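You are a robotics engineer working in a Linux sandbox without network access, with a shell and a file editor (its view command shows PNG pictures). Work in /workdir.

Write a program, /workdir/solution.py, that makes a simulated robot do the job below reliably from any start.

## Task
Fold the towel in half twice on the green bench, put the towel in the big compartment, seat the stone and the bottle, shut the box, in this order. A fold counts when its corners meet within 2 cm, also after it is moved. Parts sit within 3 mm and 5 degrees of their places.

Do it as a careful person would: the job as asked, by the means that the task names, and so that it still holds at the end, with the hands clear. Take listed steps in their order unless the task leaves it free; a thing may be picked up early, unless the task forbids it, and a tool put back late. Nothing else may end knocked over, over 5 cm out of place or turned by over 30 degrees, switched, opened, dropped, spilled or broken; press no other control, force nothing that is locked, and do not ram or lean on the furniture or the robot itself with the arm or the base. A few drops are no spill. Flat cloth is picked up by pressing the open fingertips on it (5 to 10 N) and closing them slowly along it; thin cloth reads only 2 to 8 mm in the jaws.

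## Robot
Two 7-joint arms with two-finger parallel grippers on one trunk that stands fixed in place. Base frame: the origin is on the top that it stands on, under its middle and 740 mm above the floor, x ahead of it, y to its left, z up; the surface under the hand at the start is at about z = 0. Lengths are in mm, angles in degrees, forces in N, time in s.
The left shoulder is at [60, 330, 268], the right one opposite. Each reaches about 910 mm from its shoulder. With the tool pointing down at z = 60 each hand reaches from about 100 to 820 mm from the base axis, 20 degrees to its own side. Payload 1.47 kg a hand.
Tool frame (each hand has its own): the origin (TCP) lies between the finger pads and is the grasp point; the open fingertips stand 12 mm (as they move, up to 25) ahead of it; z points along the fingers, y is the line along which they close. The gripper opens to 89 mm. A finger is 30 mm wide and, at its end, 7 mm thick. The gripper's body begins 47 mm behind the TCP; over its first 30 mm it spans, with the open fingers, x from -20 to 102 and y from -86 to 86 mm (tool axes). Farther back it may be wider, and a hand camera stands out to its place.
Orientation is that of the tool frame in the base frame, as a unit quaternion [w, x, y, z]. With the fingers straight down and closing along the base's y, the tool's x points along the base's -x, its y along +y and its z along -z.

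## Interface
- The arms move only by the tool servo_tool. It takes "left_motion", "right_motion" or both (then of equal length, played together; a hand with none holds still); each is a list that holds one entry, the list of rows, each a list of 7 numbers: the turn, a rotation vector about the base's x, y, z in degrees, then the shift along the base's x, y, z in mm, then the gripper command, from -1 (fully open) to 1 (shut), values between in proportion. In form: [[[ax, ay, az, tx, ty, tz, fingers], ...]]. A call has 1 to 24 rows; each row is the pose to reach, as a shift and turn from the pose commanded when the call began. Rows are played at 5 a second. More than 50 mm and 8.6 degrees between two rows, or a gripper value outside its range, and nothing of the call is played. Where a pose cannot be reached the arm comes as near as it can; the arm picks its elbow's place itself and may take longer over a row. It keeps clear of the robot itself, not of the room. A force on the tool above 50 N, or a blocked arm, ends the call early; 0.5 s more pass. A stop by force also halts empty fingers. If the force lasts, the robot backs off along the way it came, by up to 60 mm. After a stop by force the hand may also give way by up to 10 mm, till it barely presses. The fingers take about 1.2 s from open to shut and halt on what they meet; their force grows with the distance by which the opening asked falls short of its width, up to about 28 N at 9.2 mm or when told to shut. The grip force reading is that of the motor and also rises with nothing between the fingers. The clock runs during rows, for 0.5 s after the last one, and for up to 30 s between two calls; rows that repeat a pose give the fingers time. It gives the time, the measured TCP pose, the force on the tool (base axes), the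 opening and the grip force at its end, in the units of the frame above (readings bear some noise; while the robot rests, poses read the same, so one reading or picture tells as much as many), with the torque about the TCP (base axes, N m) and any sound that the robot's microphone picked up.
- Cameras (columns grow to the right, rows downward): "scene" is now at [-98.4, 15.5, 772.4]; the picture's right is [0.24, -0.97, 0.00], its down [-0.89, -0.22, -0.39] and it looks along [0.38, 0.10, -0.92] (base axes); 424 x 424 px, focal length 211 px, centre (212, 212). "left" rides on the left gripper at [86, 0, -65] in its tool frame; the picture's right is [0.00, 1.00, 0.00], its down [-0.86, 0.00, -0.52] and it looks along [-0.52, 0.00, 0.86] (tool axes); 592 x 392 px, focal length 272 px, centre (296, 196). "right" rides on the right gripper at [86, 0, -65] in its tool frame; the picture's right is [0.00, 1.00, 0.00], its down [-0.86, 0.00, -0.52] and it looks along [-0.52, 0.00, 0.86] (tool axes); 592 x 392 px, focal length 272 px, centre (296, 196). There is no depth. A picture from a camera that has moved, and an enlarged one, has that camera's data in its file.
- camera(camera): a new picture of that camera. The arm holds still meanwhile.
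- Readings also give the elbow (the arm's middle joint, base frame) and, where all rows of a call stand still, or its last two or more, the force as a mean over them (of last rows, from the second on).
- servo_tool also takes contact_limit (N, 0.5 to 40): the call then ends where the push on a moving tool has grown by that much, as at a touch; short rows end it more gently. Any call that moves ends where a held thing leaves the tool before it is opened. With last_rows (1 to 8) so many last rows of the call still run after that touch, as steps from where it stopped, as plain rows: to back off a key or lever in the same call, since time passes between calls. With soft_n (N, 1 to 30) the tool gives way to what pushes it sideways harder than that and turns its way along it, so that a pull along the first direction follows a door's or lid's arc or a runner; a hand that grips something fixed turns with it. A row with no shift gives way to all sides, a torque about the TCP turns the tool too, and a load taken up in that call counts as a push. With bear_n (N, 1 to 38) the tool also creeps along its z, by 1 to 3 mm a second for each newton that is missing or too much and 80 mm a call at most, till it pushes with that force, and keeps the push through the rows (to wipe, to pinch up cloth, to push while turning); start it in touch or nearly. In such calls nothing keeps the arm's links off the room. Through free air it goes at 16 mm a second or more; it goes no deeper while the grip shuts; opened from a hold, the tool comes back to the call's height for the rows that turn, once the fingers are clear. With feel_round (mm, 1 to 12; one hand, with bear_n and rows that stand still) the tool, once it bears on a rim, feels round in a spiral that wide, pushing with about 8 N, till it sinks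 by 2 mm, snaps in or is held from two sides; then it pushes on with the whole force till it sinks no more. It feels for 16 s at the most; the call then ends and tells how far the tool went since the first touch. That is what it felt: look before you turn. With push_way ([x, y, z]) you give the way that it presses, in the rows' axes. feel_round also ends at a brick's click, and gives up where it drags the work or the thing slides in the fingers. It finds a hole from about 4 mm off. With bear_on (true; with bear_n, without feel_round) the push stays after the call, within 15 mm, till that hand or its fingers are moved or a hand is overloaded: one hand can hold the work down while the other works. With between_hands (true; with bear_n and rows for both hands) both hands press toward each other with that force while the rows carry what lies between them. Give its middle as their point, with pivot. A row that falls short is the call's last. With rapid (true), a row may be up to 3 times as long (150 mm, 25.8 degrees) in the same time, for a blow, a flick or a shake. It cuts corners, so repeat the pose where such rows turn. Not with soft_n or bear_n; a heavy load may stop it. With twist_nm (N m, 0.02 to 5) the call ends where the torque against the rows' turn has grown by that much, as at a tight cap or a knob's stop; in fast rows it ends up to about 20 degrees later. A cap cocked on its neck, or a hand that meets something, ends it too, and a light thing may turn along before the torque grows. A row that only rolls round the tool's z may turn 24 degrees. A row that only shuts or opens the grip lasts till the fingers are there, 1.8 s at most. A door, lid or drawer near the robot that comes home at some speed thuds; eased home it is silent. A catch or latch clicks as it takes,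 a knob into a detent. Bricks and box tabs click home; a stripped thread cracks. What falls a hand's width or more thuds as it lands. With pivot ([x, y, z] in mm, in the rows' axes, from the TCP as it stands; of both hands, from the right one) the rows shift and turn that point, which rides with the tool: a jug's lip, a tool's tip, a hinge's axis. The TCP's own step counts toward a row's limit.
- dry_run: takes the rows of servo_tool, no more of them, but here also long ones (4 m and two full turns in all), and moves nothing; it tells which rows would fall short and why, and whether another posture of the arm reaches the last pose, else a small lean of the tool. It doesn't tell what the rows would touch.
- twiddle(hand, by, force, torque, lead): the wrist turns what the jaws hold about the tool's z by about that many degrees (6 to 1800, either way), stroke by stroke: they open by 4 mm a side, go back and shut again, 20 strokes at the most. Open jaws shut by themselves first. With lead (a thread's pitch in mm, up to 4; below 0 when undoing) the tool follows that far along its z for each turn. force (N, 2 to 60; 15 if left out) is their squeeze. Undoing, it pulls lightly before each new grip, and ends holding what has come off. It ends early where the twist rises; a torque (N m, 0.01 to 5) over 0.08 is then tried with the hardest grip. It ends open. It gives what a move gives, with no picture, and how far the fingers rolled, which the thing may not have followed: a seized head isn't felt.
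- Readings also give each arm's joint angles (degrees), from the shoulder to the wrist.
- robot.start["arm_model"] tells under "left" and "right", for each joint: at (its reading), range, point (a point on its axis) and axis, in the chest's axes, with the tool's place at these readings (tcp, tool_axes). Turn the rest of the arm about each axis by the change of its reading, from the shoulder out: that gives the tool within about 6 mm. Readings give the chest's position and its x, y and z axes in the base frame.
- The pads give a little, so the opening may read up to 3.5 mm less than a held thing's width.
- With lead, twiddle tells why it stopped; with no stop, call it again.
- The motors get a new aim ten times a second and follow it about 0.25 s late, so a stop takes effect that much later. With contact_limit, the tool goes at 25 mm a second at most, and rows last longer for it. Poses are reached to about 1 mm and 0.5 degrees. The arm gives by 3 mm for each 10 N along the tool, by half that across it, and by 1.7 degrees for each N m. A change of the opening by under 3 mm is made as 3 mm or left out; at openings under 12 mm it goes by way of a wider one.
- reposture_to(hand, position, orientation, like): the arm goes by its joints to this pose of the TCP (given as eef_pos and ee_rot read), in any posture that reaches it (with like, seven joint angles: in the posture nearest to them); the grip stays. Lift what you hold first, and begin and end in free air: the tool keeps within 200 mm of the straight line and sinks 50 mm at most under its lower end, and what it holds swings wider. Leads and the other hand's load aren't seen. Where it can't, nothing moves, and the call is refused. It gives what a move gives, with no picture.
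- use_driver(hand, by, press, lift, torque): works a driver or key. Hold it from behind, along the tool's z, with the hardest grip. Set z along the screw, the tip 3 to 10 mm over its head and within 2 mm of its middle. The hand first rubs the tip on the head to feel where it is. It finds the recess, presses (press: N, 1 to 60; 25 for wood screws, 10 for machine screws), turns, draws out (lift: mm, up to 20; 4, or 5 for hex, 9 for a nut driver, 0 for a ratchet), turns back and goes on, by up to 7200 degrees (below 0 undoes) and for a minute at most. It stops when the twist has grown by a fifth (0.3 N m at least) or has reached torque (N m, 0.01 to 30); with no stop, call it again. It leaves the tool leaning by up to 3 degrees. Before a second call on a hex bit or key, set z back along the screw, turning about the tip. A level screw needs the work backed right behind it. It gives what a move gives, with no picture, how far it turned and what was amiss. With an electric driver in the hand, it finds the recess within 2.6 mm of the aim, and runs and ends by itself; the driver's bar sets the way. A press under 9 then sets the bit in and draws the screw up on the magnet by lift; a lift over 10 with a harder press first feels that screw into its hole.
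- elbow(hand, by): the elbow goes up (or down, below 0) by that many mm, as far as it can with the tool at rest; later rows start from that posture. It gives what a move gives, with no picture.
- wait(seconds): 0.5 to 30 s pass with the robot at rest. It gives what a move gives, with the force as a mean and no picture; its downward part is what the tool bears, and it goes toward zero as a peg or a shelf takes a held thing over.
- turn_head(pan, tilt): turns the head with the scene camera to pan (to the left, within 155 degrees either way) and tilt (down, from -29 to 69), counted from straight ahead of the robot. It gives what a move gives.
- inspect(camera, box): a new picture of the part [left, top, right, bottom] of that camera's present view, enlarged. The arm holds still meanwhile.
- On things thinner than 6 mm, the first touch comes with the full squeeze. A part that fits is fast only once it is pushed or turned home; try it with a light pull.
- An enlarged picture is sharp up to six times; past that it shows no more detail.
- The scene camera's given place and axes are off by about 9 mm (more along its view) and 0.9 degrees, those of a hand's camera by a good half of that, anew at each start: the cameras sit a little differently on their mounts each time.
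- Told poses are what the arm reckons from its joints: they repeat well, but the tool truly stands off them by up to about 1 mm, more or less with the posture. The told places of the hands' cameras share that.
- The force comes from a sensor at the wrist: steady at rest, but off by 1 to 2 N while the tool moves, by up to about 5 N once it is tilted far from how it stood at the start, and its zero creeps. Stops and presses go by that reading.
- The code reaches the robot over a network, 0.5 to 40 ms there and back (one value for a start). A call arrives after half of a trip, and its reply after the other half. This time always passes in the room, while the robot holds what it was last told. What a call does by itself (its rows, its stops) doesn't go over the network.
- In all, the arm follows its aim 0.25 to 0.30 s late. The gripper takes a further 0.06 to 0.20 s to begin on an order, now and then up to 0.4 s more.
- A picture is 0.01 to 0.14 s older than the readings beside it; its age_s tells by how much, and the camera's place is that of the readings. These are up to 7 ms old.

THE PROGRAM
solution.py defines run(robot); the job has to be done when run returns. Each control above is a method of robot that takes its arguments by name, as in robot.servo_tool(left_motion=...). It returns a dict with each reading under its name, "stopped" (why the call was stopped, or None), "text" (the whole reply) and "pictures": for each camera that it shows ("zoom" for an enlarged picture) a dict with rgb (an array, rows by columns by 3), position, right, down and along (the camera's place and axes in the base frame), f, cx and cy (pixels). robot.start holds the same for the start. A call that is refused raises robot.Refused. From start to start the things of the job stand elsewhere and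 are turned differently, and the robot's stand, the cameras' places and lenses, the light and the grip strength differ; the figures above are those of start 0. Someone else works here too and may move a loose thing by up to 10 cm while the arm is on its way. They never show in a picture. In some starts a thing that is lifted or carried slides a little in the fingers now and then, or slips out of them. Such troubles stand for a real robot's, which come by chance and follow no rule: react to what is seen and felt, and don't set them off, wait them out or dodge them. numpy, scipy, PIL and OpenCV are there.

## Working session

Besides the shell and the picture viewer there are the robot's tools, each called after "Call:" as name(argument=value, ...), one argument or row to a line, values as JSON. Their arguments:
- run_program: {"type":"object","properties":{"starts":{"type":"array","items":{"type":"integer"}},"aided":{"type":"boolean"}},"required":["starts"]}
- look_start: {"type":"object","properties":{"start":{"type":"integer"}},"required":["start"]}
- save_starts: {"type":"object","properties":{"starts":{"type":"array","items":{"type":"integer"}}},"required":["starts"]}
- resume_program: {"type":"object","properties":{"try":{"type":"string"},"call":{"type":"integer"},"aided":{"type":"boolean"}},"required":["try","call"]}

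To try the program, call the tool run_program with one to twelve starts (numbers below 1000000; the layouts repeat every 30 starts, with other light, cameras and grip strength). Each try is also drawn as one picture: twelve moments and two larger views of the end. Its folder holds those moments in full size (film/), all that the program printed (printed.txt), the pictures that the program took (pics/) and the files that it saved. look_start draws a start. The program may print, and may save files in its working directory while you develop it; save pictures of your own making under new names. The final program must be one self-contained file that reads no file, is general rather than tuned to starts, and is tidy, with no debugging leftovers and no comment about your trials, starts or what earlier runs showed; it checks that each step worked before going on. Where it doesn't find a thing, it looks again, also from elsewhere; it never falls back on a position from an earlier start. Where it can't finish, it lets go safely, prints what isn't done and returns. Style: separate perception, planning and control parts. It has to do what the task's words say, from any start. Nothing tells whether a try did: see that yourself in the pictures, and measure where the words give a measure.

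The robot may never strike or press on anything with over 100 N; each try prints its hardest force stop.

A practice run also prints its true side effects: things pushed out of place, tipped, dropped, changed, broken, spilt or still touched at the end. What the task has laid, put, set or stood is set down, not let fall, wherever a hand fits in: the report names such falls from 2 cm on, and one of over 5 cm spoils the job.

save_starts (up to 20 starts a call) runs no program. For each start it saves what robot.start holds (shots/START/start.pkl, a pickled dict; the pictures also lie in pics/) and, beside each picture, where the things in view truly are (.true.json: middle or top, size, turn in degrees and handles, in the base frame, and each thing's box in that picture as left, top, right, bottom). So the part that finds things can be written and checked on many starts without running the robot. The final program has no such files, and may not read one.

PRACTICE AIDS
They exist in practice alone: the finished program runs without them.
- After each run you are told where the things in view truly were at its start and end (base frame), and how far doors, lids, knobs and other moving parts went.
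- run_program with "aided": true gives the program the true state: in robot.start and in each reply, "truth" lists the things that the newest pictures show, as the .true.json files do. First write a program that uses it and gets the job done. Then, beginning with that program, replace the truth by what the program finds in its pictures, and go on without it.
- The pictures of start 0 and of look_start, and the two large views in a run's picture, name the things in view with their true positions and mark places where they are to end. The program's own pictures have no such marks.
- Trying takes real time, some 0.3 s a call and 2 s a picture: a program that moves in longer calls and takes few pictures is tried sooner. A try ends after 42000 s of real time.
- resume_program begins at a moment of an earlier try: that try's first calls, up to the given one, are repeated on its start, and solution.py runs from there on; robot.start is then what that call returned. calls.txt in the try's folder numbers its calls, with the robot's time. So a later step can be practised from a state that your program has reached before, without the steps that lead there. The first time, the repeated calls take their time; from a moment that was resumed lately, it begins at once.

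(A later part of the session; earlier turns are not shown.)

```bash
cd /workdir && sed -n 1,400p src/g_strokes.py
```

```text
# ======================================================================================
# Planning: handling the towel
#
# Every step with the towel is a stroke. A pinch takes it up by a hem near a corner. In the
# air the other hand takes that corner by its faces, and the first one runs down the hem to
# the next corner. Held so, the towel is halved at a station on the bench. For the second
# fold, the flip, one end is slid out over the bench's edge, scooped up there by its faces and
# laid on the other end. The stow scoops up all four layers in the same way and takes them to
# the box. A spread draws the towel out when no corner lies free or a fold is spoilt; a shift
# slides it under pressed fingertips. The frame of a bite faces the way the jaws close, into
# the cloth. The frame of a folded towel lies at its tips and faces from the hem that is to be
# scooped into the cloth; a berth is such a frame at the bench's edge. A jaw's state is its
# frame, then its height and its tilt.
# ======================================================================================

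BITE_DEPTH, CORNER_ROOM = 15.0, 70.0
OVERHANG, SCOOP_DEPTH, SCOOP_TILT = 31.0, 26.0, 46.0
# (back, down) of the rear fingertip: in under the drooping hem, then out and up along the arc of the hem's end.
SCOOP_WAYS = {"flip": ((40, 20), (26, 44), (0, 47), (0, 36), (8.5, 24), (9, 15), (5, 7), (0, 0)),
              "stow": ((40, 20), (26, 34), (14, 44), (-1, 46), (6, 36), (8.5, 24), (8, 15), (0, 0))}
PINCH_ROOM, PINCH_INSET, FLAP_LENGTH, CORNER_DEPTH = 50.0, 3.0, 30.0, 20.0
HALF_SIDE, HOLDER_GRIP = TOWEL_SIDE / 2, (16.0, 19.5)
SIGHTING = 4  # the point on the way of a halving from which the hands look at the corners on the bench
TILTS = (0.0, 20.0, -20.0, 40.0, -40.0)
HOLDER_LEAN, RUNNER_LEAN, BANK, FLAP_SLANT = 50.0, 10.0, 40.0, 23.0


@dataclass(frozen=True)
class Jaw:
    """A hand at the towel with its camera to the left (side 1) or right (-1), and its wrist leaning to the other side.

    Its height is that of the lower corner of its fingertips.
    """
    hand: str
    side: int
    lean: float = 0.0

    @property
    def reversed(self):
        """The same hand, for frames that face the other way."""
        return replace(self, side=-self.side)

    def pose(self, state, opening=3.0):
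        upright = tool_axes(state[..., 2] - 90 * self.side, 0.0, self.side * state[..., 4])
        axes, raised = upright @ turn(1, self.lean), 15 * np.sin(np.radians(self.lean))
        return Pose(at_height(state[..., :2], state[..., 3]) - raised * upright[..., 2] - tip_length(opening) * axes[..., 2], axes)


@dataclass(frozen=True)
class Rub:
    """How the fingertips go from a `first` to a `last` opening while they press on the cloth.

    The jaw goes ahead by the part `drift` of that change, and its rear finger stands lower by `heel`.
    """
    first: float
    last: float
    drift: float
    heel: float
    force: float

    @property
    def openings(self):
        return np.r_[[self.first] * 3, np.linspace(self.first, self.last, 11), self.last]

    def state(self, frames, opening, height=4.0):
        tilt = np.degrees(np.arctan2(self.heel, max(opening + 7, 15)))
        return np.array([(*frame, height, tilt) for frame in placed(frames, self.drift * abs(opening - self.first))])


RUBS = {"spread": Rub(42.0, 0.0, 0.2, 1.2, 8.0), "pinch": Rub(42.0, 0.0, 0.2, 0.3, 8.0), "shift": Rub(58.0, 58.0, 0.0, 0.0, 7.5)}
PAT = Rub(0.0, 0.0, 0.0, -3.2, 3.0)


@dataclass(frozen=True)
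class Stroke:
    """`kind` is "pinch", "halve", "flip", "stow", "spread" or "shift".

    The jaws hold at `offsets` to the left of the station, or for a pinch to the left of the hem.
    """
    kind: str
    offsets: tuple
    width: float
    length: float = TOWEL_SIDE

    @property
    def side(self):
        return 1 if sum(self.offsets) >= 0 else -1

    @property
    def scooped(self):
        return self.kind in ("flip", "stow")

    @property
    def opening(self):
        return FULL_OPENING if self.scooped else RUBS[self.kind].first

    @property
    def way(self):
        """(along, height) of the jaws at the station."""
        if self.kind == "spread":
            return (self.length, 400.0), (self.length - 215.0, 115.0), (0.0, 7.0)
        if self.kind == "halve":
            return (-60.0, 380.0), (-60.0, 298.0), (75.0, 245.0), (225.0, 115.0), (160.0, 120.0), (100.0, 98.0), (45.0, 45.0), (12.0, 12.0)
        if self.kind == "flip":
            angles = np.linspace(0, np.pi, 17)[1:]
            return tuple(zip(SCOOP_DEPTH + (self.length - 2 * SCOOP_DEPTH - 2) * (1 - np.cos(angles)) / 2, 12 + 96 * np.sin(angles) ** 1.3))
        return (165.0, 196.0), (162.0, 128.0), (115.0, 104.0), (70.0, 68.0), (38.0, 34.0), (28.0, 16.0)

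    @property
    def lifts(self):
        """(along, aside, height) by which a bite is lifted for the towel to hang."""
        if self.kind == "pinch":
            return (20.0, 30.0 * self.side, 130.0), (50.0, 70.0 * self.side, 250.0), (60.0, 80.0 * self.side, 400.0)
        return (20.0, 0.0, 160.0), (45.0, 0.0, 300.0)

    @property
    def release(self):
        """How wide the jaws open to let go, how far they go back meanwhile, and how far in all before they rise."""
        return {"flip": (30.0, 12.0, -24.0), "stow": (22.0, 3.0, 24.0), "halve": (14.0, 0.0, 22.0), "spread": (58.0, 29.0, 29.0)}[self.kind]

    @property
    def sheet(self):
        """The part of the bench that the cloth sweeps in the station's frame, or that a folded towel covers in its own."""
        if self.scooped:
            return Rect(np.array([self.length, self.side * self.width]) / 2, 0.0, (self.length, self.width))
        first, last = (-25.0, self.length - 10) if self.kind == "spread" else (-25.0, 185.0)
        return Rect(np.array([(first + last) / 2, 0.0]), 0.0, (last - first, self.width))

    @property
    def stances(self):
        leans = (0.0,) if self.kind == "pinch" else (0.0, 24.0)
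        return [(Jaw(hand, side, lean),) for lean in leans for hand in HANDS for side in (1, -1)]

    @property
    def tilts(self):
        """A scooping jaw's tilts at the bench's edge and at the end of its flip or its lift, the best first."""
        return [(first, last) for first in (SCOOP_TILT, 35.0) for last in ((-40.0, -20.0, 0.0) if self.kind == "flip" else (0.0, 30.0))]

    def scoop_keys(self, first, last):
        """(along, height, tilt) from a berth, from where the jaw has shut to the end of the flip or the lift."""
        keys = [(SCOOP_DEPTH, 8.0), *(self.way if self.kind == "flip" else ((35.0, 60.0), (75.0, 130.0), (120.0, 215.0)))]
        return [(*key, np.interp(part, (0.1, 0.8), (first, last))) for key, part in zip(keys, np.linspace(0, 1, len(keys)))]

    def frames(self, stations, along):
        return [placed(stations, along, offset) for offset in self.offsets]

    def state(self, station, along, height, tilt=0.0):
        return np.array([(*frame, height, tilt) for frame in self.frames(station, along)])

    def middle(self, station):
        """Where the middle of the towel comes to lie."""
        return placed(station, *self.sheet.centre + (self.length / 4 * (self.kind == "flip"), 0.0))[:2]

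    def handle(self, frames):
        """Where a folded towel that lies at these frames is pressed to slide it."""
        return placed(frames, OVERHANG + 56.0, self.sheet.centre[1])

    def tips(self, station):
        """Frames at which the towel's free corners come to lie, facing into the cloth."""
        if self.kind == "halve":
            return [placed(station, 0.0, end * HALF_SIDE, -45 * end) for end in (1, -1)]
        return [placed(station, self.length, 0.0, 135 * self.side) if self.kind == "flip" else placed(station, 0.0, 0.0, 45 * self.side)]

    def next_holds(self, frames):
        """The holds that the towel may offer once this stroke has laid it at these stations."""
        if self.kind == "halve":
            return [Hold(FLIPS[end], [placed(frames, 0.0, end * HALF_SIDE, -90 * end)]) for end in FLIPS]
        if self.kind == "flip":
            return stowing_holds(*self.tips(frames))
        return pinching_holds(placed(frames, self.length - 30, 0.0, 180.0))


@dataclass
class Hold:
    """The frames of the bites for a stroke, or that of the folded towel for a scoop, and a cost for how little it promises."""
    stroke: Stroke
    bites: list
    cost: float = 0.0

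    def moved(self, origin, goals):
        return replace(self, bites=[moved(bite, origin, goals) for bite in self.bites])


HALVE, SPREAD = Stroke("halve", (126.0, -126.0), TOWEL_SIDE), Stroke("spread", (0.0,), HALF_SIDE, 325.0)
SHIFT = Stroke("shift", (0.0,), TOWEL_SIDE)
FLIPS = {side: Stroke("flip", (side * 52.0,), HALF_SIDE) for side in (1, -1)}
STOWS = {side: Stroke("stow", (side * 44.0,), HALF_SIDE, HALF_SIDE) for side in (1, -1)}


@dataclass
class Meeting:
    """The hands in the air: the `holder` takes a corner and holds it at `top`, the `runner` runs down the hem.

    The runner offers the corner with the pinched hem on top, so that it stands out from the fingertips as a flap,
    and banked, so that the rest of the hem falls clear of it. The flap is on the far side if `flap` is 1, else
    on the robot's; `roll` is the turn of the wrist that brings the hem on top, `swing` that of both hands about the vertical.
    """
    top: np.ndarray
    runner: str
    flap: int
    roll: float
    swing: float

    @classmethod
    def after(cls, pinch, jaw, top, swing):
        return cls(np.array(top), jaw.hand, -pinch.side * SIDES[jaw.hand], -180.0 * (pinch.side == jaw.side), swing)

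    @property
    def holder(self):
        return other(self.runner)

    def pose(self, hand, out, down, lean, roll=0.0, swing=0.0):
        """A hand with its fingertips out to its own side and down from the top, and its wrist leaning to that side."""
        bearing = 90 * SIDES[hand] + swing
        axes = tool_axes(bearing, lean) @ turn(2, SIDES[hand] * roll)
        return Pose(self.top + at_height(out * direction(bearing), -down) - tip_length(3.0) * axes[:, 2], axes)

    def offering(self, out, lean=85.0):
        return self.pose(self.runner, out, 20.0, lean, self.roll + self.flap * BANK, self.swing)

    def taking(self, away):
        """The holder with its pads on the corner of the flap, or `away` from it."""
        axes = self.offering(0.0).axes @ turn(2, self.roll) @ turn(0, 180 + SIDES[self.runner] * self.flap * FLAP_SLANT)
        return Pose(self.top - 20 * UP - (FLAP_LENGTH - CORNER_DEPTH + away + tip_length(3.0)) * axes[:, 2], axes)

    def holding(self, swing=0.0):
        """The holder with the hem towards the runner. The cloth curls to the flap's side, which `swing` makes up for."""
        return self.pose(self.holder, 0.0, 0.0, 20.0, swing=-self.flap * SIDES[self.runner] * swing)

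    def running(self, out, down):
        return self.pose(self.runner, out, down, np.interp(down, (25.0, 90.0), (90.0, 80.0)))

    def margin(self, room):
        poses = {self.runner: (self.offering(0.0, 25.0), self.offering(0.0), self.offering(90.0), self.running(130.0, 30.0), self.running(70.0, 260.0)),
                 self.holder: (self.taking(90.0), self.taking(0.0), self.holding())}
        postures = {hand: np.array([upright_posture(hand, pose) for pose in poses[hand]]) for hand in HANDS}
        return np.min([(room_gap(hand, joints, room.walls), 3 * joint_slack(joints), reach_slack(joints)) for hand in HANDS for joints in postures[hand]])

    def hangs(self):
        """The stances, states and postures in which the hands can hold the hem level once they have both of its corners."""
        for hands, facing in ((HANDS, 0.0), (HANDS[::-1], 180.0)):
            stance = tuple(Jaw(hand, side, HOLDER_LEAN if hand == self.holder else RUNNER_LEAN) for hand, side in zip(hands, (-1, 1)))
            state = HALVE.state(np.r_[self.top[:2], facing], 0.0, 400.0)
            starts = {self.holder: self.holding(), self.runner: self.running(30.0, 270.0)}
            joints = {jaw.hand: follow(jaw.hand, upright_posture(jaw.hand, starts[jaw.hand]), straight(starts[jaw.hand], jaw.pose(own)))[-1]
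                      for jaw, own in zip(stance, state)}
            if min(map(joint_slack, joints.values())) > 8:
                yield stance, state, joints


def pinching_holds(tip, spread=90.0):
    """The holds on the two hems of a corner. The frame `tip` faces between them; `spread` is the angle that they make."""
    return [Hold(Stroke("pinch", (way * PINCH_INSET,), 0.0), [placed(placed(tip, 0.0, 0.0, -way * spread / 2), PINCH_ROOM, way * PINCH_INSET)])
            for way in (1, -1)]


def stowing_holds(tips):
    """The holds on both hems of the twice folded towel; `tips` faces from its four tips along its diagonal."""
    return [Hold(STOWS[side], [placed(tips, 0.0, 0.0, -45 * side)]) for side in STOWS]


def scooping_state(shut, opening, back=0.0, down=0.0):
    """The state of an open jaw whose rear fingertip is that far back and down from where it is in the state `shut`.

    Under the hem the arm has reach to spare, so that the jaw can always take its best tilt there.
    """
    tilt = shut[0, 4] + (SCOOP_TILT - shut[0, 4]) * opening / FULL_OPENING * np.interp(back, (9.0, 40.0), (1.0, 0.0))
    ahead, up = opening / 2 * direction(tilt)
    return np.c_[placed(shut, ahead - back), shut[:, 3] + up - down, [tilt]]


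def plucking_holds(towel, cost=0.0):
    """Holds on the top layer alone, by which the towel falls open however it is folded."""
    points = [point for point in towel.prism.lattice(36) if towel.depth_inside(point) > 25] or [towel.prism.centre]
    return [Hold(SPREAD, [np.r_[point, facing]], cost) for point in points for facing in range(0, 360, 45)]


def unfolding_holds(towel, spreads_made):
    """The holds that take a rumpled towel up by a corner, or else lay a corner free; the more that has failed, the less it promises."""
    def bite(index):
        return placed(np.r_[towel.at(index), towel.inward(index)], BITE_DEPTH)

    def hem(index):
        """How likely the outline is an edge of the cloth's own there."""
        return towel.thinness(bite(index)) * (0.3 + 0.7 * towel.free.take(index, mode="wrap"))

    spreading = 130 + 5 * min(spreads_made, 6)
    holds = [Hold(SPREAD, [bite(index)], spreading - 12 * hem(index)) for index in range(0, len(towel.outline), 30)]
    holds += plucking_holds(towel, spreading + 30)
    for corner in towel.corners:
        for hold in pinching_holds(corner.frame, corner.spread):
            way, run = hold.stroke.side, towel.smooth_run(corner.index, hold.stroke.side)
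            flat = towel.thinness(placed(corner.frame, 26.0)) * hem(corner.index + 35 * way) * np.sqrt(hem(corner.index + 60 * way))
            holds.append(replace(hold, cost=190 * (1 - corner.merit ** 0.75 * flat ** 0.27 * min(run / 70, 1.0))))
            index = corner.index + way * int(np.clip(run - 20, 30, CORNER_ROOM))
            holds.append(Hold(SPREAD, [bite(index)], spreading - 20 * corner.merit - 10 * hem(index)))
    return holds


def folded_holds(towel, stroke, station):
    """The next holds on a towel that a stroke has folded at a station."""
    middle = np.r_[towel.prism.centre, station[2] + wrap(towel.prism.yaw - station[2], 90.0)]
    size = np.ptp(np.percentile(towel.seen_from(middle), (8, 92), axis=0), axis=0)
    excess = size - (HALF_SIDE, stroke.width)
    note("folded?", excess, towel.area / size.prod())
    if (excess > 22).any() or (excess < -22).any() or not 0.9 < towel.area / size.prod() < 1.06:
        raise Trouble("the outline of the towel is not that of the fold")
    if stroke.kind == "flip":
        return stowing_holds(towel.square_corner(placed(towel.aligned(middle), size[0] / 2, -stroke.side * size[1] / 2, 135 * stroke.side)))
    tips = {end: towel.square_corner(placed(middle, -size[0] / 2, end * size[1] / 2, -45 * end))[:2] for end in FLIPS}
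    return [Hold(FLIPS[end], [np.r_[tips[end], heading(tips[-end] - tips[end])]]) for end in FLIPS]


def arm_margin(hand, joints, room, opening):
    """How far a working arm is from its limits and from the room."""
    tool = arm_chain(hand, joints)[2]
    prisms = [prism for prism in (*room.prisms.values(), *FEET[:2], *FEET[4:]) if (tool.point[..., 2] < prism.height + 100).any()]
    points = gripper_points(opening)
    from_shoulder = (norm(arm_spheres(hand, joints) - SHOULDER[other(hand)]) - SPHERE_RADII).min(-1)
    return np.min([3 * (joint_slack(joints) - 3), reach_slack(joints) - 3, room_gap(hand, joints, room.walls) - 13,
                   3 * things_gap(tool, points, prisms), things_gap(tool, points, FEET[2:4]) - 21,
                   *np.nan_to_num([from_shoulder - 148, 2 * (80 - np.abs(joints[..., 4])), 3 * (joints[..., 5] - 4)])], axis=0)


def pair_margin(joints):
    """How far the working arms are from each other, or the one from the resting other."""
    gap = arms_gap({**{hand: resting_posture(hand) for hand in HANDS}, **joints})
    return 5 * (gap - 4) if len(joints) == 2 else 2 * (gap - 33)


def poise(stance, frames, height, tilts, room, opening=3.0, enough=25.0):
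    """Tilts each jaw at its frames so as to give its arm enough room. Returns the states, the margins and the windings.

    A winding counts the full turns by which a wrist differs from its jaw's facing; it cannot change on the way.
    """
    frames = np.array(frames)
    states = np.concatenate([frames, np.broadcast_to([height, 0.0], frames.shape[:2] + (2,))], -1)
    joints, margins = np.full(frames.shape[:2] + (7,), np.nan), np.full(frames.shape[:2], -99.0)
    for (index, jaw), tilt in itertools.product(enumerate(stance), tilts):
        tight = np.flatnonzero((margins[index] < enough) & (margins[:index] > 0).all(0))
        trial = upright_posture(jaw.hand, jaw.pose(np.c_[states[index, tight, :4], np.full(len(tight), tilt)], opening))
        tight, trial = tight[np.isfinite(trial[:, 0])], trial[np.isfinite(trial[:, 0])]
        margin = arm_margin(jaw.hand, trial, room, opening)
        better = margin > margins[index, tight] + 4
        states[index, tight[better], 4] = tilt
        joints[index, tight[better]], margins[index, tight[better]] = trial[better], margin[better]
    margin = np.minimum(margins.min(0), pair_margin({jaw.hand: postures for jaw, postures in zip(stance, joints)}))
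    return states, margin, windings(stance, states, joints)


def windings(stance, states, joints):
    turns = [(posture[..., 0] - posture[..., 6] - state[..., 2] + 90 * jaw.side + 180) / 360
             for jaw, state, posture in zip(stance, states, joints)]
    return np.nan_to_num(np.round(turns)).astype(int)


def tightness(margin):
    """The cost of working with so little room."""
    return np.where(margin > 0, 100 / (np.clip(margin, 0, 40) + 4), np.inf)


def glide(states, step):
    """Closely spaced states of the jaws through the given ones; two jaws turn about their middle."""
    rows = []
    for start, goal in zip(states, states[1:]):
        turned = (goal - start)[:, 2].mean()
        middles = start[:, :2].mean(0), goal[:, :2].mean(0)
        spokes = start[:, :2] - middles[0], (goal[:, :2] - middles[1]) @ turn(2, turned)[:2, :2]
        length = norm((goal - start)[:, [0, 1, 3]].mean(0)) + abs(np.radians(turned)) * norm(spokes).max() + norm(spokes[1] - spokes[0]).max()
        for part in np.linspace(0, 1, int(max(length / step, norm((goal - start)[:, [2, 4]]).max() / 7)) + 2)[1:]:
            state = start + (goal - start) * part
            state[:, :2] = state[:, :2].mean(0) + (spokes[0] + (spokes[1] - spokes[0]) * part) @ turn(2, -turned * part)[:2, :2]
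            rows.append(state)
    return np.array(rows)


def way_margin(stance, joints, states, room, opening=3.0):
    """The least margin of the arms as they follow the jaws through these states."""
    if np.isnan(list(joints.values())).any():
        return -99.0
    rows = glide(states, 45.0)
    postures = {jaw.hand: follow(jaw.hand, joints[jaw.hand], jaw.pose(rows[:, index], opening)) for index, jaw in enumerate(stance)}
    return min([pair_margin(postures).min()] + [arm_margin(hand, postures[hand], room, opening).min() for hand in postures])


def postures_at(stance, state):
    return {jaw.hand: upright_posture(jaw.hand, jaw.pose(own)) for jaw, own in zip(stance, state)}


@dataclass
class Course:
    """A planned stroke: the jaws' states from the bite till they hang at the station, and from there till they let go.

    A pinch ends at a `meeting` of the hands and a shift may end at a berth; the course `sequel` goes on from there.
    """
    stroke: Stroke
    stance: tuple
    station: np.ndarray
```

```bash
cd /workdir && sed -n 400,500p src/g_strokes.py; cat src/i_unfurl.py
```

```text
    station: np.ndarray
    carry: list
    lay: list
    cost: float
    meeting: Meeting = None
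    sequel: "Course" = None

    def sweeps(self, towel, points):
        """How far points lie from the part of the bench that the towel and the jaws pass over."""
        def jaw_at(state, opening):
            return self.stance[0].pose(state[0], opening).outward(gripper_points(opening))[:36, :2]

        sheet, ring = [placed(self.station, *corner)[:2] for corner in self.stroke.sheet.corners()], direction(np.arange(0, 360, 45))
        spots = [jaw_at(self.carry[0], 56.0)]
        if self.stroke.kind == "flip":
            spots += [sheet, jaw_at(self.lay[-1], FULL_OPENING), self.stroke.tips(self.station)[0][:2] + 50 * ring]
        elif self.stroke.kind == "stow":
            spots.append(self.carry[2][0, :2] + 90 * ring)
        elif self.stroke is SHIFT:
            frames = np.r_[self.carry[0], glide(self.carry + self.lay, 40.0)[:, 0]][:, :3]
            spots += [moved(at_height(point, 0.0), frames[0], frames)[:, :2] for point in towel.outline[::20]]
        elif self.stroke is SPREAD:
            spots += [towel.outline, self.carry[-2][0, :2] + 45 * ring, sheet]
        else:
            spots = [*spots, towel.outline, self.meeting.top[:2] + 40 * ring] if self.meeting else [sheet]
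        hull = cv2.approxPolyDP(cv2.convexHull(np.concatenate(spots).astype(np.float32)), 2.0, True)[:, 0]
        gaps = reduce(np.maximum, ((points - start) @ left_of(unit(start - end)) for start, end in zip(hull, np.roll(hull, -1, 0))))
        return np.minimum(gaps, self.sequel.sweeps(towel, points)) if self.sequel else gaps

    def leeway(self, towel, name, points):
        """How much farther than need be each set of a thing's points lies from the way of the towel and the jaws."""
        return self.sweeps(towel, points).min(-1) - LEEWAY[name] / (1 if self.stroke.kind in ("spread", "pinch") else 4)

    @property
    def ends_at_berth(self):
        return self.stroke is SHIFT and self.sequel is not None

    @property
    def brink(self):
        """The frame on the bench's edge at which a scoop is made."""
        return placed(self.carry[0][0], OVERHANG - SCOOP_DEPTH)

    def fitted_to(self, brink):
        """This shift and the scoop after it, for a bench whose edge turns out to lie at the frame `brink`."""
        def fitted(states):
            return [np.r_[moved(state[0], scoop.brink, brink), state[0, 3:]][None] for state in states]

        scoop = self.sequel
        sequel = replace(scoop, carry=fitted(scoop.carry[:3]) + scoop.carry[3:])
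        if scoop.stroke.kind == "flip":
            sequel = replace(scoop, station=moved(scoop.station, scoop.brink, brink), carry=fitted(scoop.carry), lay=fitted(scoop.lay))
        return replace(self, station=moved(self.station, scoop.brink, brink), lay=fitted(self.lay), sequel=sequel)


def spanned(state, span):
    """The state of two jaws with them that far apart."""
    middle = state[:, :2].mean(0)
    return np.c_[middle + unit(state[:, :2] - middle) * span / 2, state[:, 2:]]


def halving_states(course, station, grips):
    """The jaws' states on the way of a halving, for fingertips that hold at (depth, inset) from their corners."""
    states = []
    for key, planned, slope in zip(HALVE.way, [course.carry[-1], *course.lay], (90, 90, 100, 135, 95, 55, 25, 0)):
        keys = [key + (depth - 12.0) * direction(-slope) for depth, _ in grips]
        states.append(np.array([(*placed(station, along, side * (HALF_SIDE - inset)), height, own[4])
                                for (along, height), (_, inset), side, own in zip(keys, grips, (1, -1), planned)]))
    return states


def compartment_of(box):
    return replace(COMPARTMENT, centre=box.pose.outward(at_height(COMPARTMENT.centre, 0.0))[:2], yaw=box.yaw)


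class StrokePlanner:
    """Finds for a hold the hands and the station from which the later strokes can be made too."""

    SHIFTING, RUNS, HANDLE_TURNS = 16.0, np.arange(0.0, 441.0, 40.0), (90.0, 0.0, 45.0, -45.0)

    def __init__(self, room, box, edges):
        room = room.without("towel", *SEATS)
        self.box, self.compartment, self.room = box.prism, compartment_of(box), room.with_open_box()
        self.grid = Grid(room.bench.centre, np.ptp(room.bench.corners(), axis=0) / 2 + 60, 8.0)
        self.clearance = room.clearance(self.grid.points)
        self.edges = edges[self._lane(edges, np.arange(30, 211, 30)).min(0) > 0]
        self.frames, self.stations, self.meetings, self.berths = {}, {}, {}, {}
        self.in_the_way = {"stone": 5.0, "bottle": 5.0, "lid": 10.0}

    def shun(self, name):
        """Makes courses that have a thing in their way cost more. Returns whether that may still change the choice."""
        self.in_the_way[name] = min(5 * self.in_the_way[name], 300.0)
        return self.in_the_way[name] < 300.0

    def _lane(self, edges, depths):
        """The room beside a folded towel that lies these depths in from the edges."""
        return np.array([np.min([self.grid.read(self.clearance, placed(edges, depth, aside), -99.0) for aside in (-78, -26, 26, 78)], axis=0)
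                         for depth in depths])

    @cached_property
    def pushing(self):
        """For each of the runs and each edge: the cost of sliding a folded towel that far straight out to it."""


class Unfurler:
    """Gets a pinched towel to hang from two neighbouring corners, each held by its faces."""

    ENTRY, END, DEPTH, GAP = 25.0, 270.0, 16.0, 5.0
    OPENINGS, SWINGS = (50.0, 36.0, 64.0), (0.0, 30.0, 15.0)

    def __init__(self, place, meeting):
        self.place, self.arms, self.eyes, self.meeting = place, place.arms, place.eyes, meeting
        self.runner, self.holder = meeting.runner, meeting.holder

    def _move(self, goals, step=25.0, settle=1, **options):
        return self.arms.move(goals, step, settle, lenient=True, **options)

    def _check_grip(self, hand):
        if not self.arms.holds_cloth(hand):
            raise Trouble("the towel is not in the fingers")

    def _clamp(self, hand):
        """Shuts a hand, a second time if it halts on a twist of the cloth. Returns whether it holds a single layer."""
        arms = self.arms
        for again in (False, True):
            if again:
                arms.grip({hand: 14.0}, rows=2)
            arms.play({hand: [arms.aim[hand]] * 2}, {hand: 0.0}, lenient=True)
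            if arms.width(hand) < 3.6:
                break
        note("clamp", hand, arms.width(hand))
        return arms.holds_cloth(hand) and arms.width(hand) < 2.3

    def _side_view(self):
        tool = self.arms.pose(self.runner)
        return self.eyes.enlarge("scene", tool.outward(cuboid(250, 2, -110, 140))), tool

    def _take_corner(self, opening):
        """Turns the pinch level, so that the corner stands out from it, and shuts the holder on it. Returns whether it is caught."""
        arms, place, meeting, runner, holder = self.arms, self.place, self.meeting, self.runner, self.holder
        place.steer(runner, meeting.offering(0.0, 25.0))
        self._move({runner: meeting.offering(0.0)})
        self._check_grip(runner)
        arms.grip({holder: opening})
        place.steer(holder, meeting.taking(90.0))
        peek("offer", meeting)
        self._move({holder: meeting.taking(0.0)}, 15.0)
        peek("around", meeting)
        arms.grip({holder: 14.0}, rows=4)
        if self._clamp(holder):
            return True
        self._withdraw(holder)
        return False

    def _withdraw(self, hand):
        self.arms.grip({hand: 50.0}, rows=3)
        self._move({hand: self.arms.aim[hand].shifted(-90 * self.arms.aim[hand].axes[:, 2])}, 20.0, settle=0)

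    def _narrow(self, gap):
        """Brings the runner's pads so near each other that the cloth slides between them."""
        self.arms.grip({self.runner: gap}, rows=4)
        if self.arms.width(self.runner) < gap - 0.5:
            self.arms.grip({self.runner: 2 * gap - self.arms.width(self.runner)})
        if self.arms.width(self.runner) > gap + 3:
            note("entered jam", self.arms.width(self.runner))
            raise Trouble("the hem of the towel stands across the fingers")

    def _run_down(self):
        """Runs down the hem, steering so that it stays well between the pads, and shuts on its end. Returns its depth there."""
        gauge, out = None, -14.0
        self._move({self.runner: self.meeting.running(out, self.ENTRY)}, 15.0)
        self._narrow(self.GAP)
        note("entered", self.arms.width(self.runner))
        _S["log"] = []
        for length in np.linspace(self.ENTRY, self.END, 9)[1:]:
            out = min(out + 3.0, length / 2)
            goal = {self.runner: self.meeting.running(out, np.sqrt(length ** 2 - out ** 2))}
            if self._move(goal, 10.0, contact_limit=4.0):
                _S["log"].append("snag")
                self.arms.grip({self.runner: 11.0}, rows=2)
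                if self._move(goal, 10.0, contact_limit=4.0):
                    note("lost", *_S["log"])
                    raise Trouble("the hem of the towel is caught in the fingers")
                self._narrow(self.GAP)
            self._check_grip(self.holder)
            sight = self._side_view()
            gauge = gauge or HemGauge(*sight)
            depth = gauge.depth(*sight)
            _S["log"].append(f"{out:.0f}:{depth:.0f}" + f"({gauge.fit:.2f} {gauge.row} {gauge.column})" * (not _S["log"]))
            if depth < 4.0:
                note("lost", *_S["log"])
                raise Trouble("the hem of the towel was lost")
            out += np.clip(depth - self.DEPTH, -10.0, 15.0)
        note("ran", *_S["log"])
        if not self._clamp(self.runner):
            raise Trouble("the second corner of the towel was not caught")
        return depth

    def _reach_second_corner(self, swing):
        self._check_grip(self.holder)
        self._withdraw(self.runner)
        self.place.steer(self.holder, self.meeting.holding(swing))
        self.place.steer(self.runner, self.meeting.running(130.0, 30.0))
        self.arms.wait(0.5)
        peek("hang", self.meeting)
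        return self._run_down()

    def unfurl(self):
        """Returns how deep the runner holds the hem."""
        self.eyes.turn_head(self.meeting.top[1] / 8, 46.0)
        if not any(self._take_corner(opening) for opening in self.OPENINGS):
            raise Trouble("the corner of the towel was not caught")
        swings = iter(self.SWINGS)
        depth = persist(lambda: self._reach_second_corner(next(swings)), len(self.SWINGS))
        peek("ran", self.meeting)
        return depth

    def give_up(self):
        """Leaves the towel hanging from one hand. Returns that hand."""
        keeper = self.holder if self.arms.holds_cloth(self.holder) else self.runner
        if norm(self.arms.aim[other(keeper)].point[:2] - self.meeting.top[:2]) < 160:
            self._withdraw(other(keeper))
        self.place.rest(other(keeper))
        self._check_grip(keeper)
        return keeper
```

```bash
cd /workdir && cat dev/tail.py dev/hooks.py dev/cloth.py; cat dev/t48.py
```

```text
import sys, time, pickle, traceback, functools
np.set_printoptions(precision=1, suppress=True, linewidth=220)
_S = dict(t0=time.time(), truth={}, n=0, place=None, calls=0)
def note(*a):
    p = _S['place']
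    with open('log.txt', 'a') as f: print(f"[{_S['calls']} {p.arms.reply['time'] if p else 0:.0f}s]", *[round(float(x), 2) if isinstance(x, (float, np.floating)) else x for x in a], file=f)
class Spy:
    def __init__(s, r): s.r = r; s.start = r.start; s.Refused = r.Refused
    def __getattr__(s, k):
        def call(**kw):
            _S['calls'] += 1
            out = getattr(s.r, k)(**kw)
            for t in out.get('truth') or []: _S['truth'][t['name']] = t
            if out['stopped'] and 'as much as' not in out['stopped']: note('STOP', k, out['stopped'].split(';')[0], *[p.arms.joints(h).round() if 0 else np.array(out[h + '_joint angles']) * JOINT_SIGNS[h] for h in HANDS if 'left the tool' not in out['stopped']])
            for l in out['text'].split('\n'):
                if 'sound' in l or 'thud' in l or 'heard' in l or 'reach' in l: note('TEXT', l.replace('approached as far as the arm can: ', ''), *[np.array(out[h + '_joint angles']) * JOINT_SIGNS[h] for h in HANDS if 'reach' in l])
            if k in ('camera', 'inspect'):
                p = _S['place']; pic = list(out['pictures'].values())[0]; m = p.eyes.mounts[kw['camera']]
                pickle.dump(dict(pic=pic, cam=kw['camera'], mount=np.median(m, 0) if m else np.zeros(6), truth=out.get('truth'), tool={h: (p.arms.pose(h).point, p.arms.pose(h).axes, p.arms.width(h)) for h in HANDS}), open(f"v{_S['calls']:03d}.pkl", 'wb'))
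                pk = _S.get('packer')
                if pk and pk.name and out.get('truth'):
                    t = [t for t in out['truth'] if t['name'] == NAMES[pk.name]]
                    if t:
                        t = t[0]; c = pk.held.pose.outward([0, 0, t['size'][2] / 2])
                        note('INHAND', pk.name, (np.array(t['centre']) - c) @ p.arms.pose(pk.hand).axes, 'yaw', 0 if pk.name == 'bottle' else wrap(t['yaw'] - pk.held.yaw, 180), 'tilt', t['tilt'], 'w', p.arms.width(pk.hand))
            return out
        return call
NAMES = {'box': 'cleaning kit box', 'lid': 'kit box lid', 'stone': 'oilstone', 'bottle': 'dropper bottle'}
def brief(x):
    if isinstance(x, Thing): return f"{x.name}@{x.pose.point} {x.yaw:.1f}{'' if x.upright else ' lying'}"
    if isinstance(x, Carry): return f"carry {x.hand} to {x.goal.point} worth {x.worth:.0f}"
    if isinstance(x, (tuple, list)): return '(' + ','.join(brief(y) for y in x) + ')'
    if isinstance(x, (float, np.floating)): return f'{x:.2f}'
    if isinstance(x, (str, int, bool, np.bool_, np.ndarray)) or x is None: return str(x)
    return '.'
def trace(owner, name):
    f = owner[name] if isinstance(owner, dict) else getattr(owner, name)
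    @functools.wraps(f)
    def g(*a, **k):
        t = time.process_time(); out = f(*a, **k); note(name, *[x for x in a if isinstance(x, str)], '->', brief(out), f'cpu {time.process_time()-t:.1f}'); return out
    owner.__setitem__(name, g) if isinstance(owner, dict) else setattr(owner, name, g)
def _init(s, *a):
    Exception.__init__(s, *a); note('TROUBLE', *a); _S.setdefault('troubles', []).append(str(a[0])[:60])
Trouble.__init__ = _init
def KK(): return np.array(_S['truth']['towel']['own_corners'], float)
def tw(tag, frame=None):
    t = _S['truth'].get('towel')
    if t:
        K = KK(); D = np.sort(norm(K[:, None] - K)[np.triu_indices(4, 1)]).round().astype(int).tolist()
        L = K if frame is None else np.c_[Rect(frame[:2], frame[2], (0, 0)).inward(K), K[:, 2]]
        note('TOWEL', tag, 'top', int(t['top_z']), str(L.round().astype(int).tolist()).replace(' ', ''), D[1], D[5])
        return D
def keep(place, stroke=None, station=None, **more):
    pickle.dump(dict(bench=vars(place.bench), wall=place.wall, things={n: vars(t.pose) for n, t in place.things.items()}, mounts=place.eyes.mounts, edges=place.edges, opening=place.arms.opening, stroke=stroke and (vars(stroke), station), **more), open(f"s{_S['calls']:03d}.pkl", 'wb'))
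def restore(robot, path):
    d = pickle.load(open('/workdir/runs/' + path, 'rb')); _S['calls'] = int(path[-7:-4])
    place = _S['place'] = Workplace(Spy(robot))
    place.bench, place.wall = Rect(**d['bench']), d['wall']
    place.things = {n: Thing(n, Pose(**p)) for n, p in d['things'].items()}
    place.eyes.mounts = d['mounts']; place.arms.opening.update(d.get('opening', {}))
    for t in robot.start.get('truth') or []: _S['truth'][t['name']] = t
    n = place.wall[1]; back, *ends, front = sorted(place.bench.sides(10.), key=lambda f: f[:, :2].mean(0) @ n)
    place.edges = d.get('edges', np.r_[front, max(ends, key=lambda f: f[0, :2] @ -left_of(n))])
    return place, d
def folder_of(robot, path):
    place, d = restore(robot, path); f = Folder(place, Packer(place))
    if d.get('stroke'): f.stroke, f.station = Stroke(**d['stroke'][0]), d['stroke'][1]; f.stroke = next((s for s in (HALVE, SPREAD) if s == f.stroke), f.stroke)
    f.middle = None if f.station is None else f.stroke.middle(f.station)
    return f
def stash(f, course, grips): keep(f.place, stance=[vars(j) for j in course.stance], grips=grips, meeting=vars(_S['meeting']), station_=course.station); note('HALVE', course.stance, course.station, course.cost)
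FILM = []; NCOL = 7; PEEK = True
def film(im, tag):
    h, w = im.shape[:2]; im = cv2.resize((255 * (np.asarray(im)[:, (w - h) // 2:][:, :h] / 255) ** .8).astype(np.uint8), (256, 256), interpolation=cv2.INTER_AREA)
    cv2.putText(im, tag, (4, 14), 0, 0.5, (255, 255, 0)); FILM.append(im); ims = FILM + [0 * im] * (-len(FILM) % NCOL)
    cv2.imwrite('strip.png', np.vstack([np.hstack(ims[i:i + NCOL]) for i in range(0, len(ims), NCOL)])[..., ::-1]); cv2.imwrite(f'f{len(FILM):02d}_{tag.split()[0]}.png', im[..., ::-1])
def snap(hand, box, tag): film(list(_S['place'].arms.robot.inspect(camera=hand, box=box)['pictures'].values())[0]['rgb'], tag)
def scene_at(p, r, tag): film(_S['place'].eyes.enlarge('scene', p + drum(r, -r / 2, r / 2)).rgb, tag)
def peek(tag, m):
    _S['meeting'] = m
    if not PEEK: return
    arms = _S['place'].arms; h = m.holder if tag in ('taken', 'hang') else m.runner
    if tag == 'offer': snap(m.holder, [186, 110, 406, 330], tag)
    elif tag == 'ran': scene_at(arms.pose(h).point, 80, tag)
    else: snap(h, [176, 130, 416, 370], tag)
    if 'towel' in _S['truth']: t = arms.pose(h); K = KK(); i = norm(K - t.point).argmin(); note('PEEK', tag, i, t.inward(K[i]) - [0, 0, 24.5])
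def peek2(tag, f):
    if not PEEK: return
    if tag in ('hang',): f.place.overlook(); scene_at(at_height(f.state[:, :2].mean(0), f.state[0, 3] * .6), 220, 'two')
    else:
        for h in f.hands: snap(h, [100, 0, 492, 392], f'{tag} {h}')
def pick(robot, cases):
    n = robot.start['time']
    return min(cases, key=lambda c: abs(float([l for l in open('/workdir/runs/' + c[:-8] + 'calls.txt') if l.startswith(str(int(c[-7:-4])) + ' ')][0].split()[1]) - n))
def turn_no(n):
    import os
    return int(os.getcwd().split('runs/')[-1][:3]) % n
_view0 = Eyes._view
def _view1(s, *a): v = _view0(s, *a); v.call = _S['calls']; return v
Eyes._view = _view1
HIST = []; LIMIT = 2400
_w0 = Workplace.__init__
def _w1(s, robot): _w0(s, robot if isinstance(robot, Spy) else Spy(robot)); _S['place'] = s
Workplace.__init__ = _w1
def _init(s, *a): Exception.__init__(s, *a); note('TROUBLE', *a); HIST.append('!' + str(a[0]).replace('the ', '').replace('towel', 'T')[:26])
Trouble.__init__ = _init
_find0, _make0, _seat0 = Folder.find_holds, Folder.make, Packer.seat
def _find1(f):
    holds = _find0(f); stroke, station = f.stroke, f.station
    keep(f.place, stroke, station, views=[v.call for v in f.place.towel.views])
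    D = tw('seen ' + (stroke.kind if stroke else ''), None if station is None else (placed(station, stroke.length) if stroke.kind == 'flip' else station))
    if D and HIST and HIST[-1] == 'halve': HIST.append(D[1] if stroke is HALVE else D[5])
    if time.time() - _S['t0'] > LIMIT: raise TimeoutError
    return holds
_laid0, _slide0, _in0 = Folder._laid, Folder._slide, Folder.check_inside
def _laid1(f, stroke, station): _laid0(f, stroke, station); HIST.append(stroke.kind)
def _slide1(f, c): _slide0(f, c); c.sequel or HIST.append('shift')
def _in1(f): _in0(f); HIST.append(('in' if f.stowed else 'OUT') + str((tw('inside') or [0])[-1]))
Folder._laid, Folder._slide, Folder.check_inside, _make1 = _laid1, _slide1, _in1, _make0
def hedge(c, old):
    t = _S['truth'].get('green bench'); j = c.stance[0]
    note('SCOOP', c.stroke.kind, c.stroke.side, j, c.carry[0], c.lay[-1], c.brink - old, t and Rect(np.array(t['top'][:2]), t['yaw'], (1190, 690)).distance(c.brink))
    HIST.append(f"{j.hand[0]}{'L' * (j.lean > 0)}{c.carry[0][0, 4]:.0f}/{c.lay[-1][0, 4]:.0f}")
def _seat1(p, name): _seat0(p, name); HIST.append(name)
Folder.find_holds, Folder.make, Packer.seat = _find1, _make1, _seat1
_run0 = run
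def run(robot):
    try: _run0(robot)
    except TimeoutError: pass
    except Exception: note(traceback.format_exc()); print(traceback.format_exc()[-300:])
    print(*[str(k) + (f'*{n}' if (n := len(list(g))) > 1 else '') for k, g in itertools.groupby(HIST)][:45], (tw('end') or [0])[-1], round((time.time() - _S['t0']) / 60), 'min', sep='|')
def hfelt(stack):
    D = tw('felt', stack); HIST.append(f"{D[5] if D else ''}~{_S['feel']:.2f}")
def hslide(f, force):
    h = f.hands[0]; note('SLIDE', force, f.arms.pose(h).point, f.arms.force(h), f.arms.width(h))
import re,glob,sys,ast,numpy as np
# per halving: held corner minus resting corner (along, outward), at touch-down and after release; left corner first
for log in sorted(glob.glob('/workdir/runs/*/log.txt')):
    run=log.split('/')[-2]
    if int(run[:3])<int(sys.argv[1]): continue
    for l in open(log):
        if m:=re.search(r'SPAN ([\d.]+)',l): span=float(m[1])
        if m:=re.search(r'TOWEL (down|halved) top \d+ (\S+) (\d+)',l):
            K=np.array(ast.literal_eval(m[2]))
            if m[1]=='down': D=K; pairs=[sorted(np.flatnonzero(K[:,1]*s>0),key=lambda i:K[i,2]) for s in (1,-1)]
            elif all(len(p)==2 for p in pairs): print(run[9:],round(span),m[3],*['|'+' '.join('%d,%d'%tuple(v[:2]) for v in (D[a]-[0,147*s,0],D[b]-D[a],K[b]-K[a])) for (a,b),s in zip(pairs,(1,-1))],end=' ;; ')
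```

```bash
cd /workdir && python3 dev/t48.py 208 | sed 's/ ;; /\n/g' | head -70; sh dev/b.sh dev/cloth.py dev/e75.py; python3 dev/chk.py
```

```text
213 267 5 |1,3 9,-4 -3,3 |-6,-1 20,-6 1,-2
214 267 12 |-12,4 21,-6 -12,-3 |-6,-4 20,-4 -1,-2
216 270 14 |0,5 9,-8 -3,-3 |1,-5 11,-1 -2,1
217 272 5 |-8,2 22,-7 -5,0 |-2,-5 9,-5 -2,-2
219 262 6 |-4,6 12,-9 -4,2 |-3,-4 16,3 -3,5
219 262 7 |0,5 10,-5 0,2 |4,-8 12,4 1,5
219 262 9 |0,7 12,-5 1,1 |-1,-3 18,-1 9,1
221 262 15 |1,6 18,-4 -10,-8 |-1,-5 25,6 12,-2
221 264 13 |1,3 14,-5 -12,2 |0,-2 22,-4 -9,2
223 260 10 |-1,3 14,-1 -9,-4 |1,-3 7,4 -5,-5
226 264 4 |0,4 11,-5 -1,1 |0,-6 13,-1 2,2
228 262 11 |4,5 5,-6 0,4 |-6,-1 21,-4 -1,2
228 264 26 |8,-13 1,13 -8,14 |-24,0 42,-3 24,3
229 262 10 |-5,3 11,-2 -8,-5 |0,-4 10,1 0,-6
240 270 5 |3,4 11,-7 -5,1 |-6,-3 24,-7 0,-1
241 270 7 |-5,1 22,4 -3,0 |2,-4 13,6 -4,-5
242 260 12 |1,-1 9,3 -1,11 |1,-2 10,-1 -11,5
242 262 14 |0,0 10,1 2,6 |-9,1 20,-2 3,5
242 264 11 |-6,0 14,-5 -4,3 |-3,2 14,-8 -2,-1
246 264 13 |-2,4 11,-9 1,-2 |-1,-5 17,-1 6,1
251 267 9 |-7,4 22,-5 -3,1 |1,-5 21,4 -7,5
252 267 6 |0,4 10,-9 -2,-1 |0,-5 13,-5 2,-2
253 260 10 |-1,4 11,-1 -9,-4 |2,-3 8,2 -3,-6
254 264 24 |-13,-19 30,2 8,-1 |-18,-18 28,-5 23,-8
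254 267 12 |2,5 10,-3 -3,-2 |-7,-5 31,-3 6,4
258 262 3 |-8,4 17,-10 -2,2 |-7,-1 20,-3 -1,0
259 260 11 |2,3 13,0 -2,7 |0,-4 11,3 -10,5
259 267 19 |-4,-11 19,9 8,13 |-10,-11 18,1 1,6
259 264 12 |1,5 13,-6 -11,-3 |-1,0 8,-7 1,0
```

```bash
cd /workdir && sed -i 's/(100.0, 98.0), (45.0, 45.0), (12.0, 12.0)/(100.0, 98.0), (46.0, 45.0), (14.0, 12.0)/' src/g_strokes.py && printf 'LIMIT = 4500\nPEEK = False\n' > dev/e91.py && sh dev/b.sh dev/cloth.py dev/e91.py; python3 dev/chk.py; grep -n "46.0, 45.0" solution.py | head
```

```text
1460:            return (-60.0, 380.0), (-60.0, 298.0), (75.0, 245.0), (225.0, 115.0), (160.0, 120.0), (100.0, 98.0), (46.0, 45.0), (14.0, 12.0)
```

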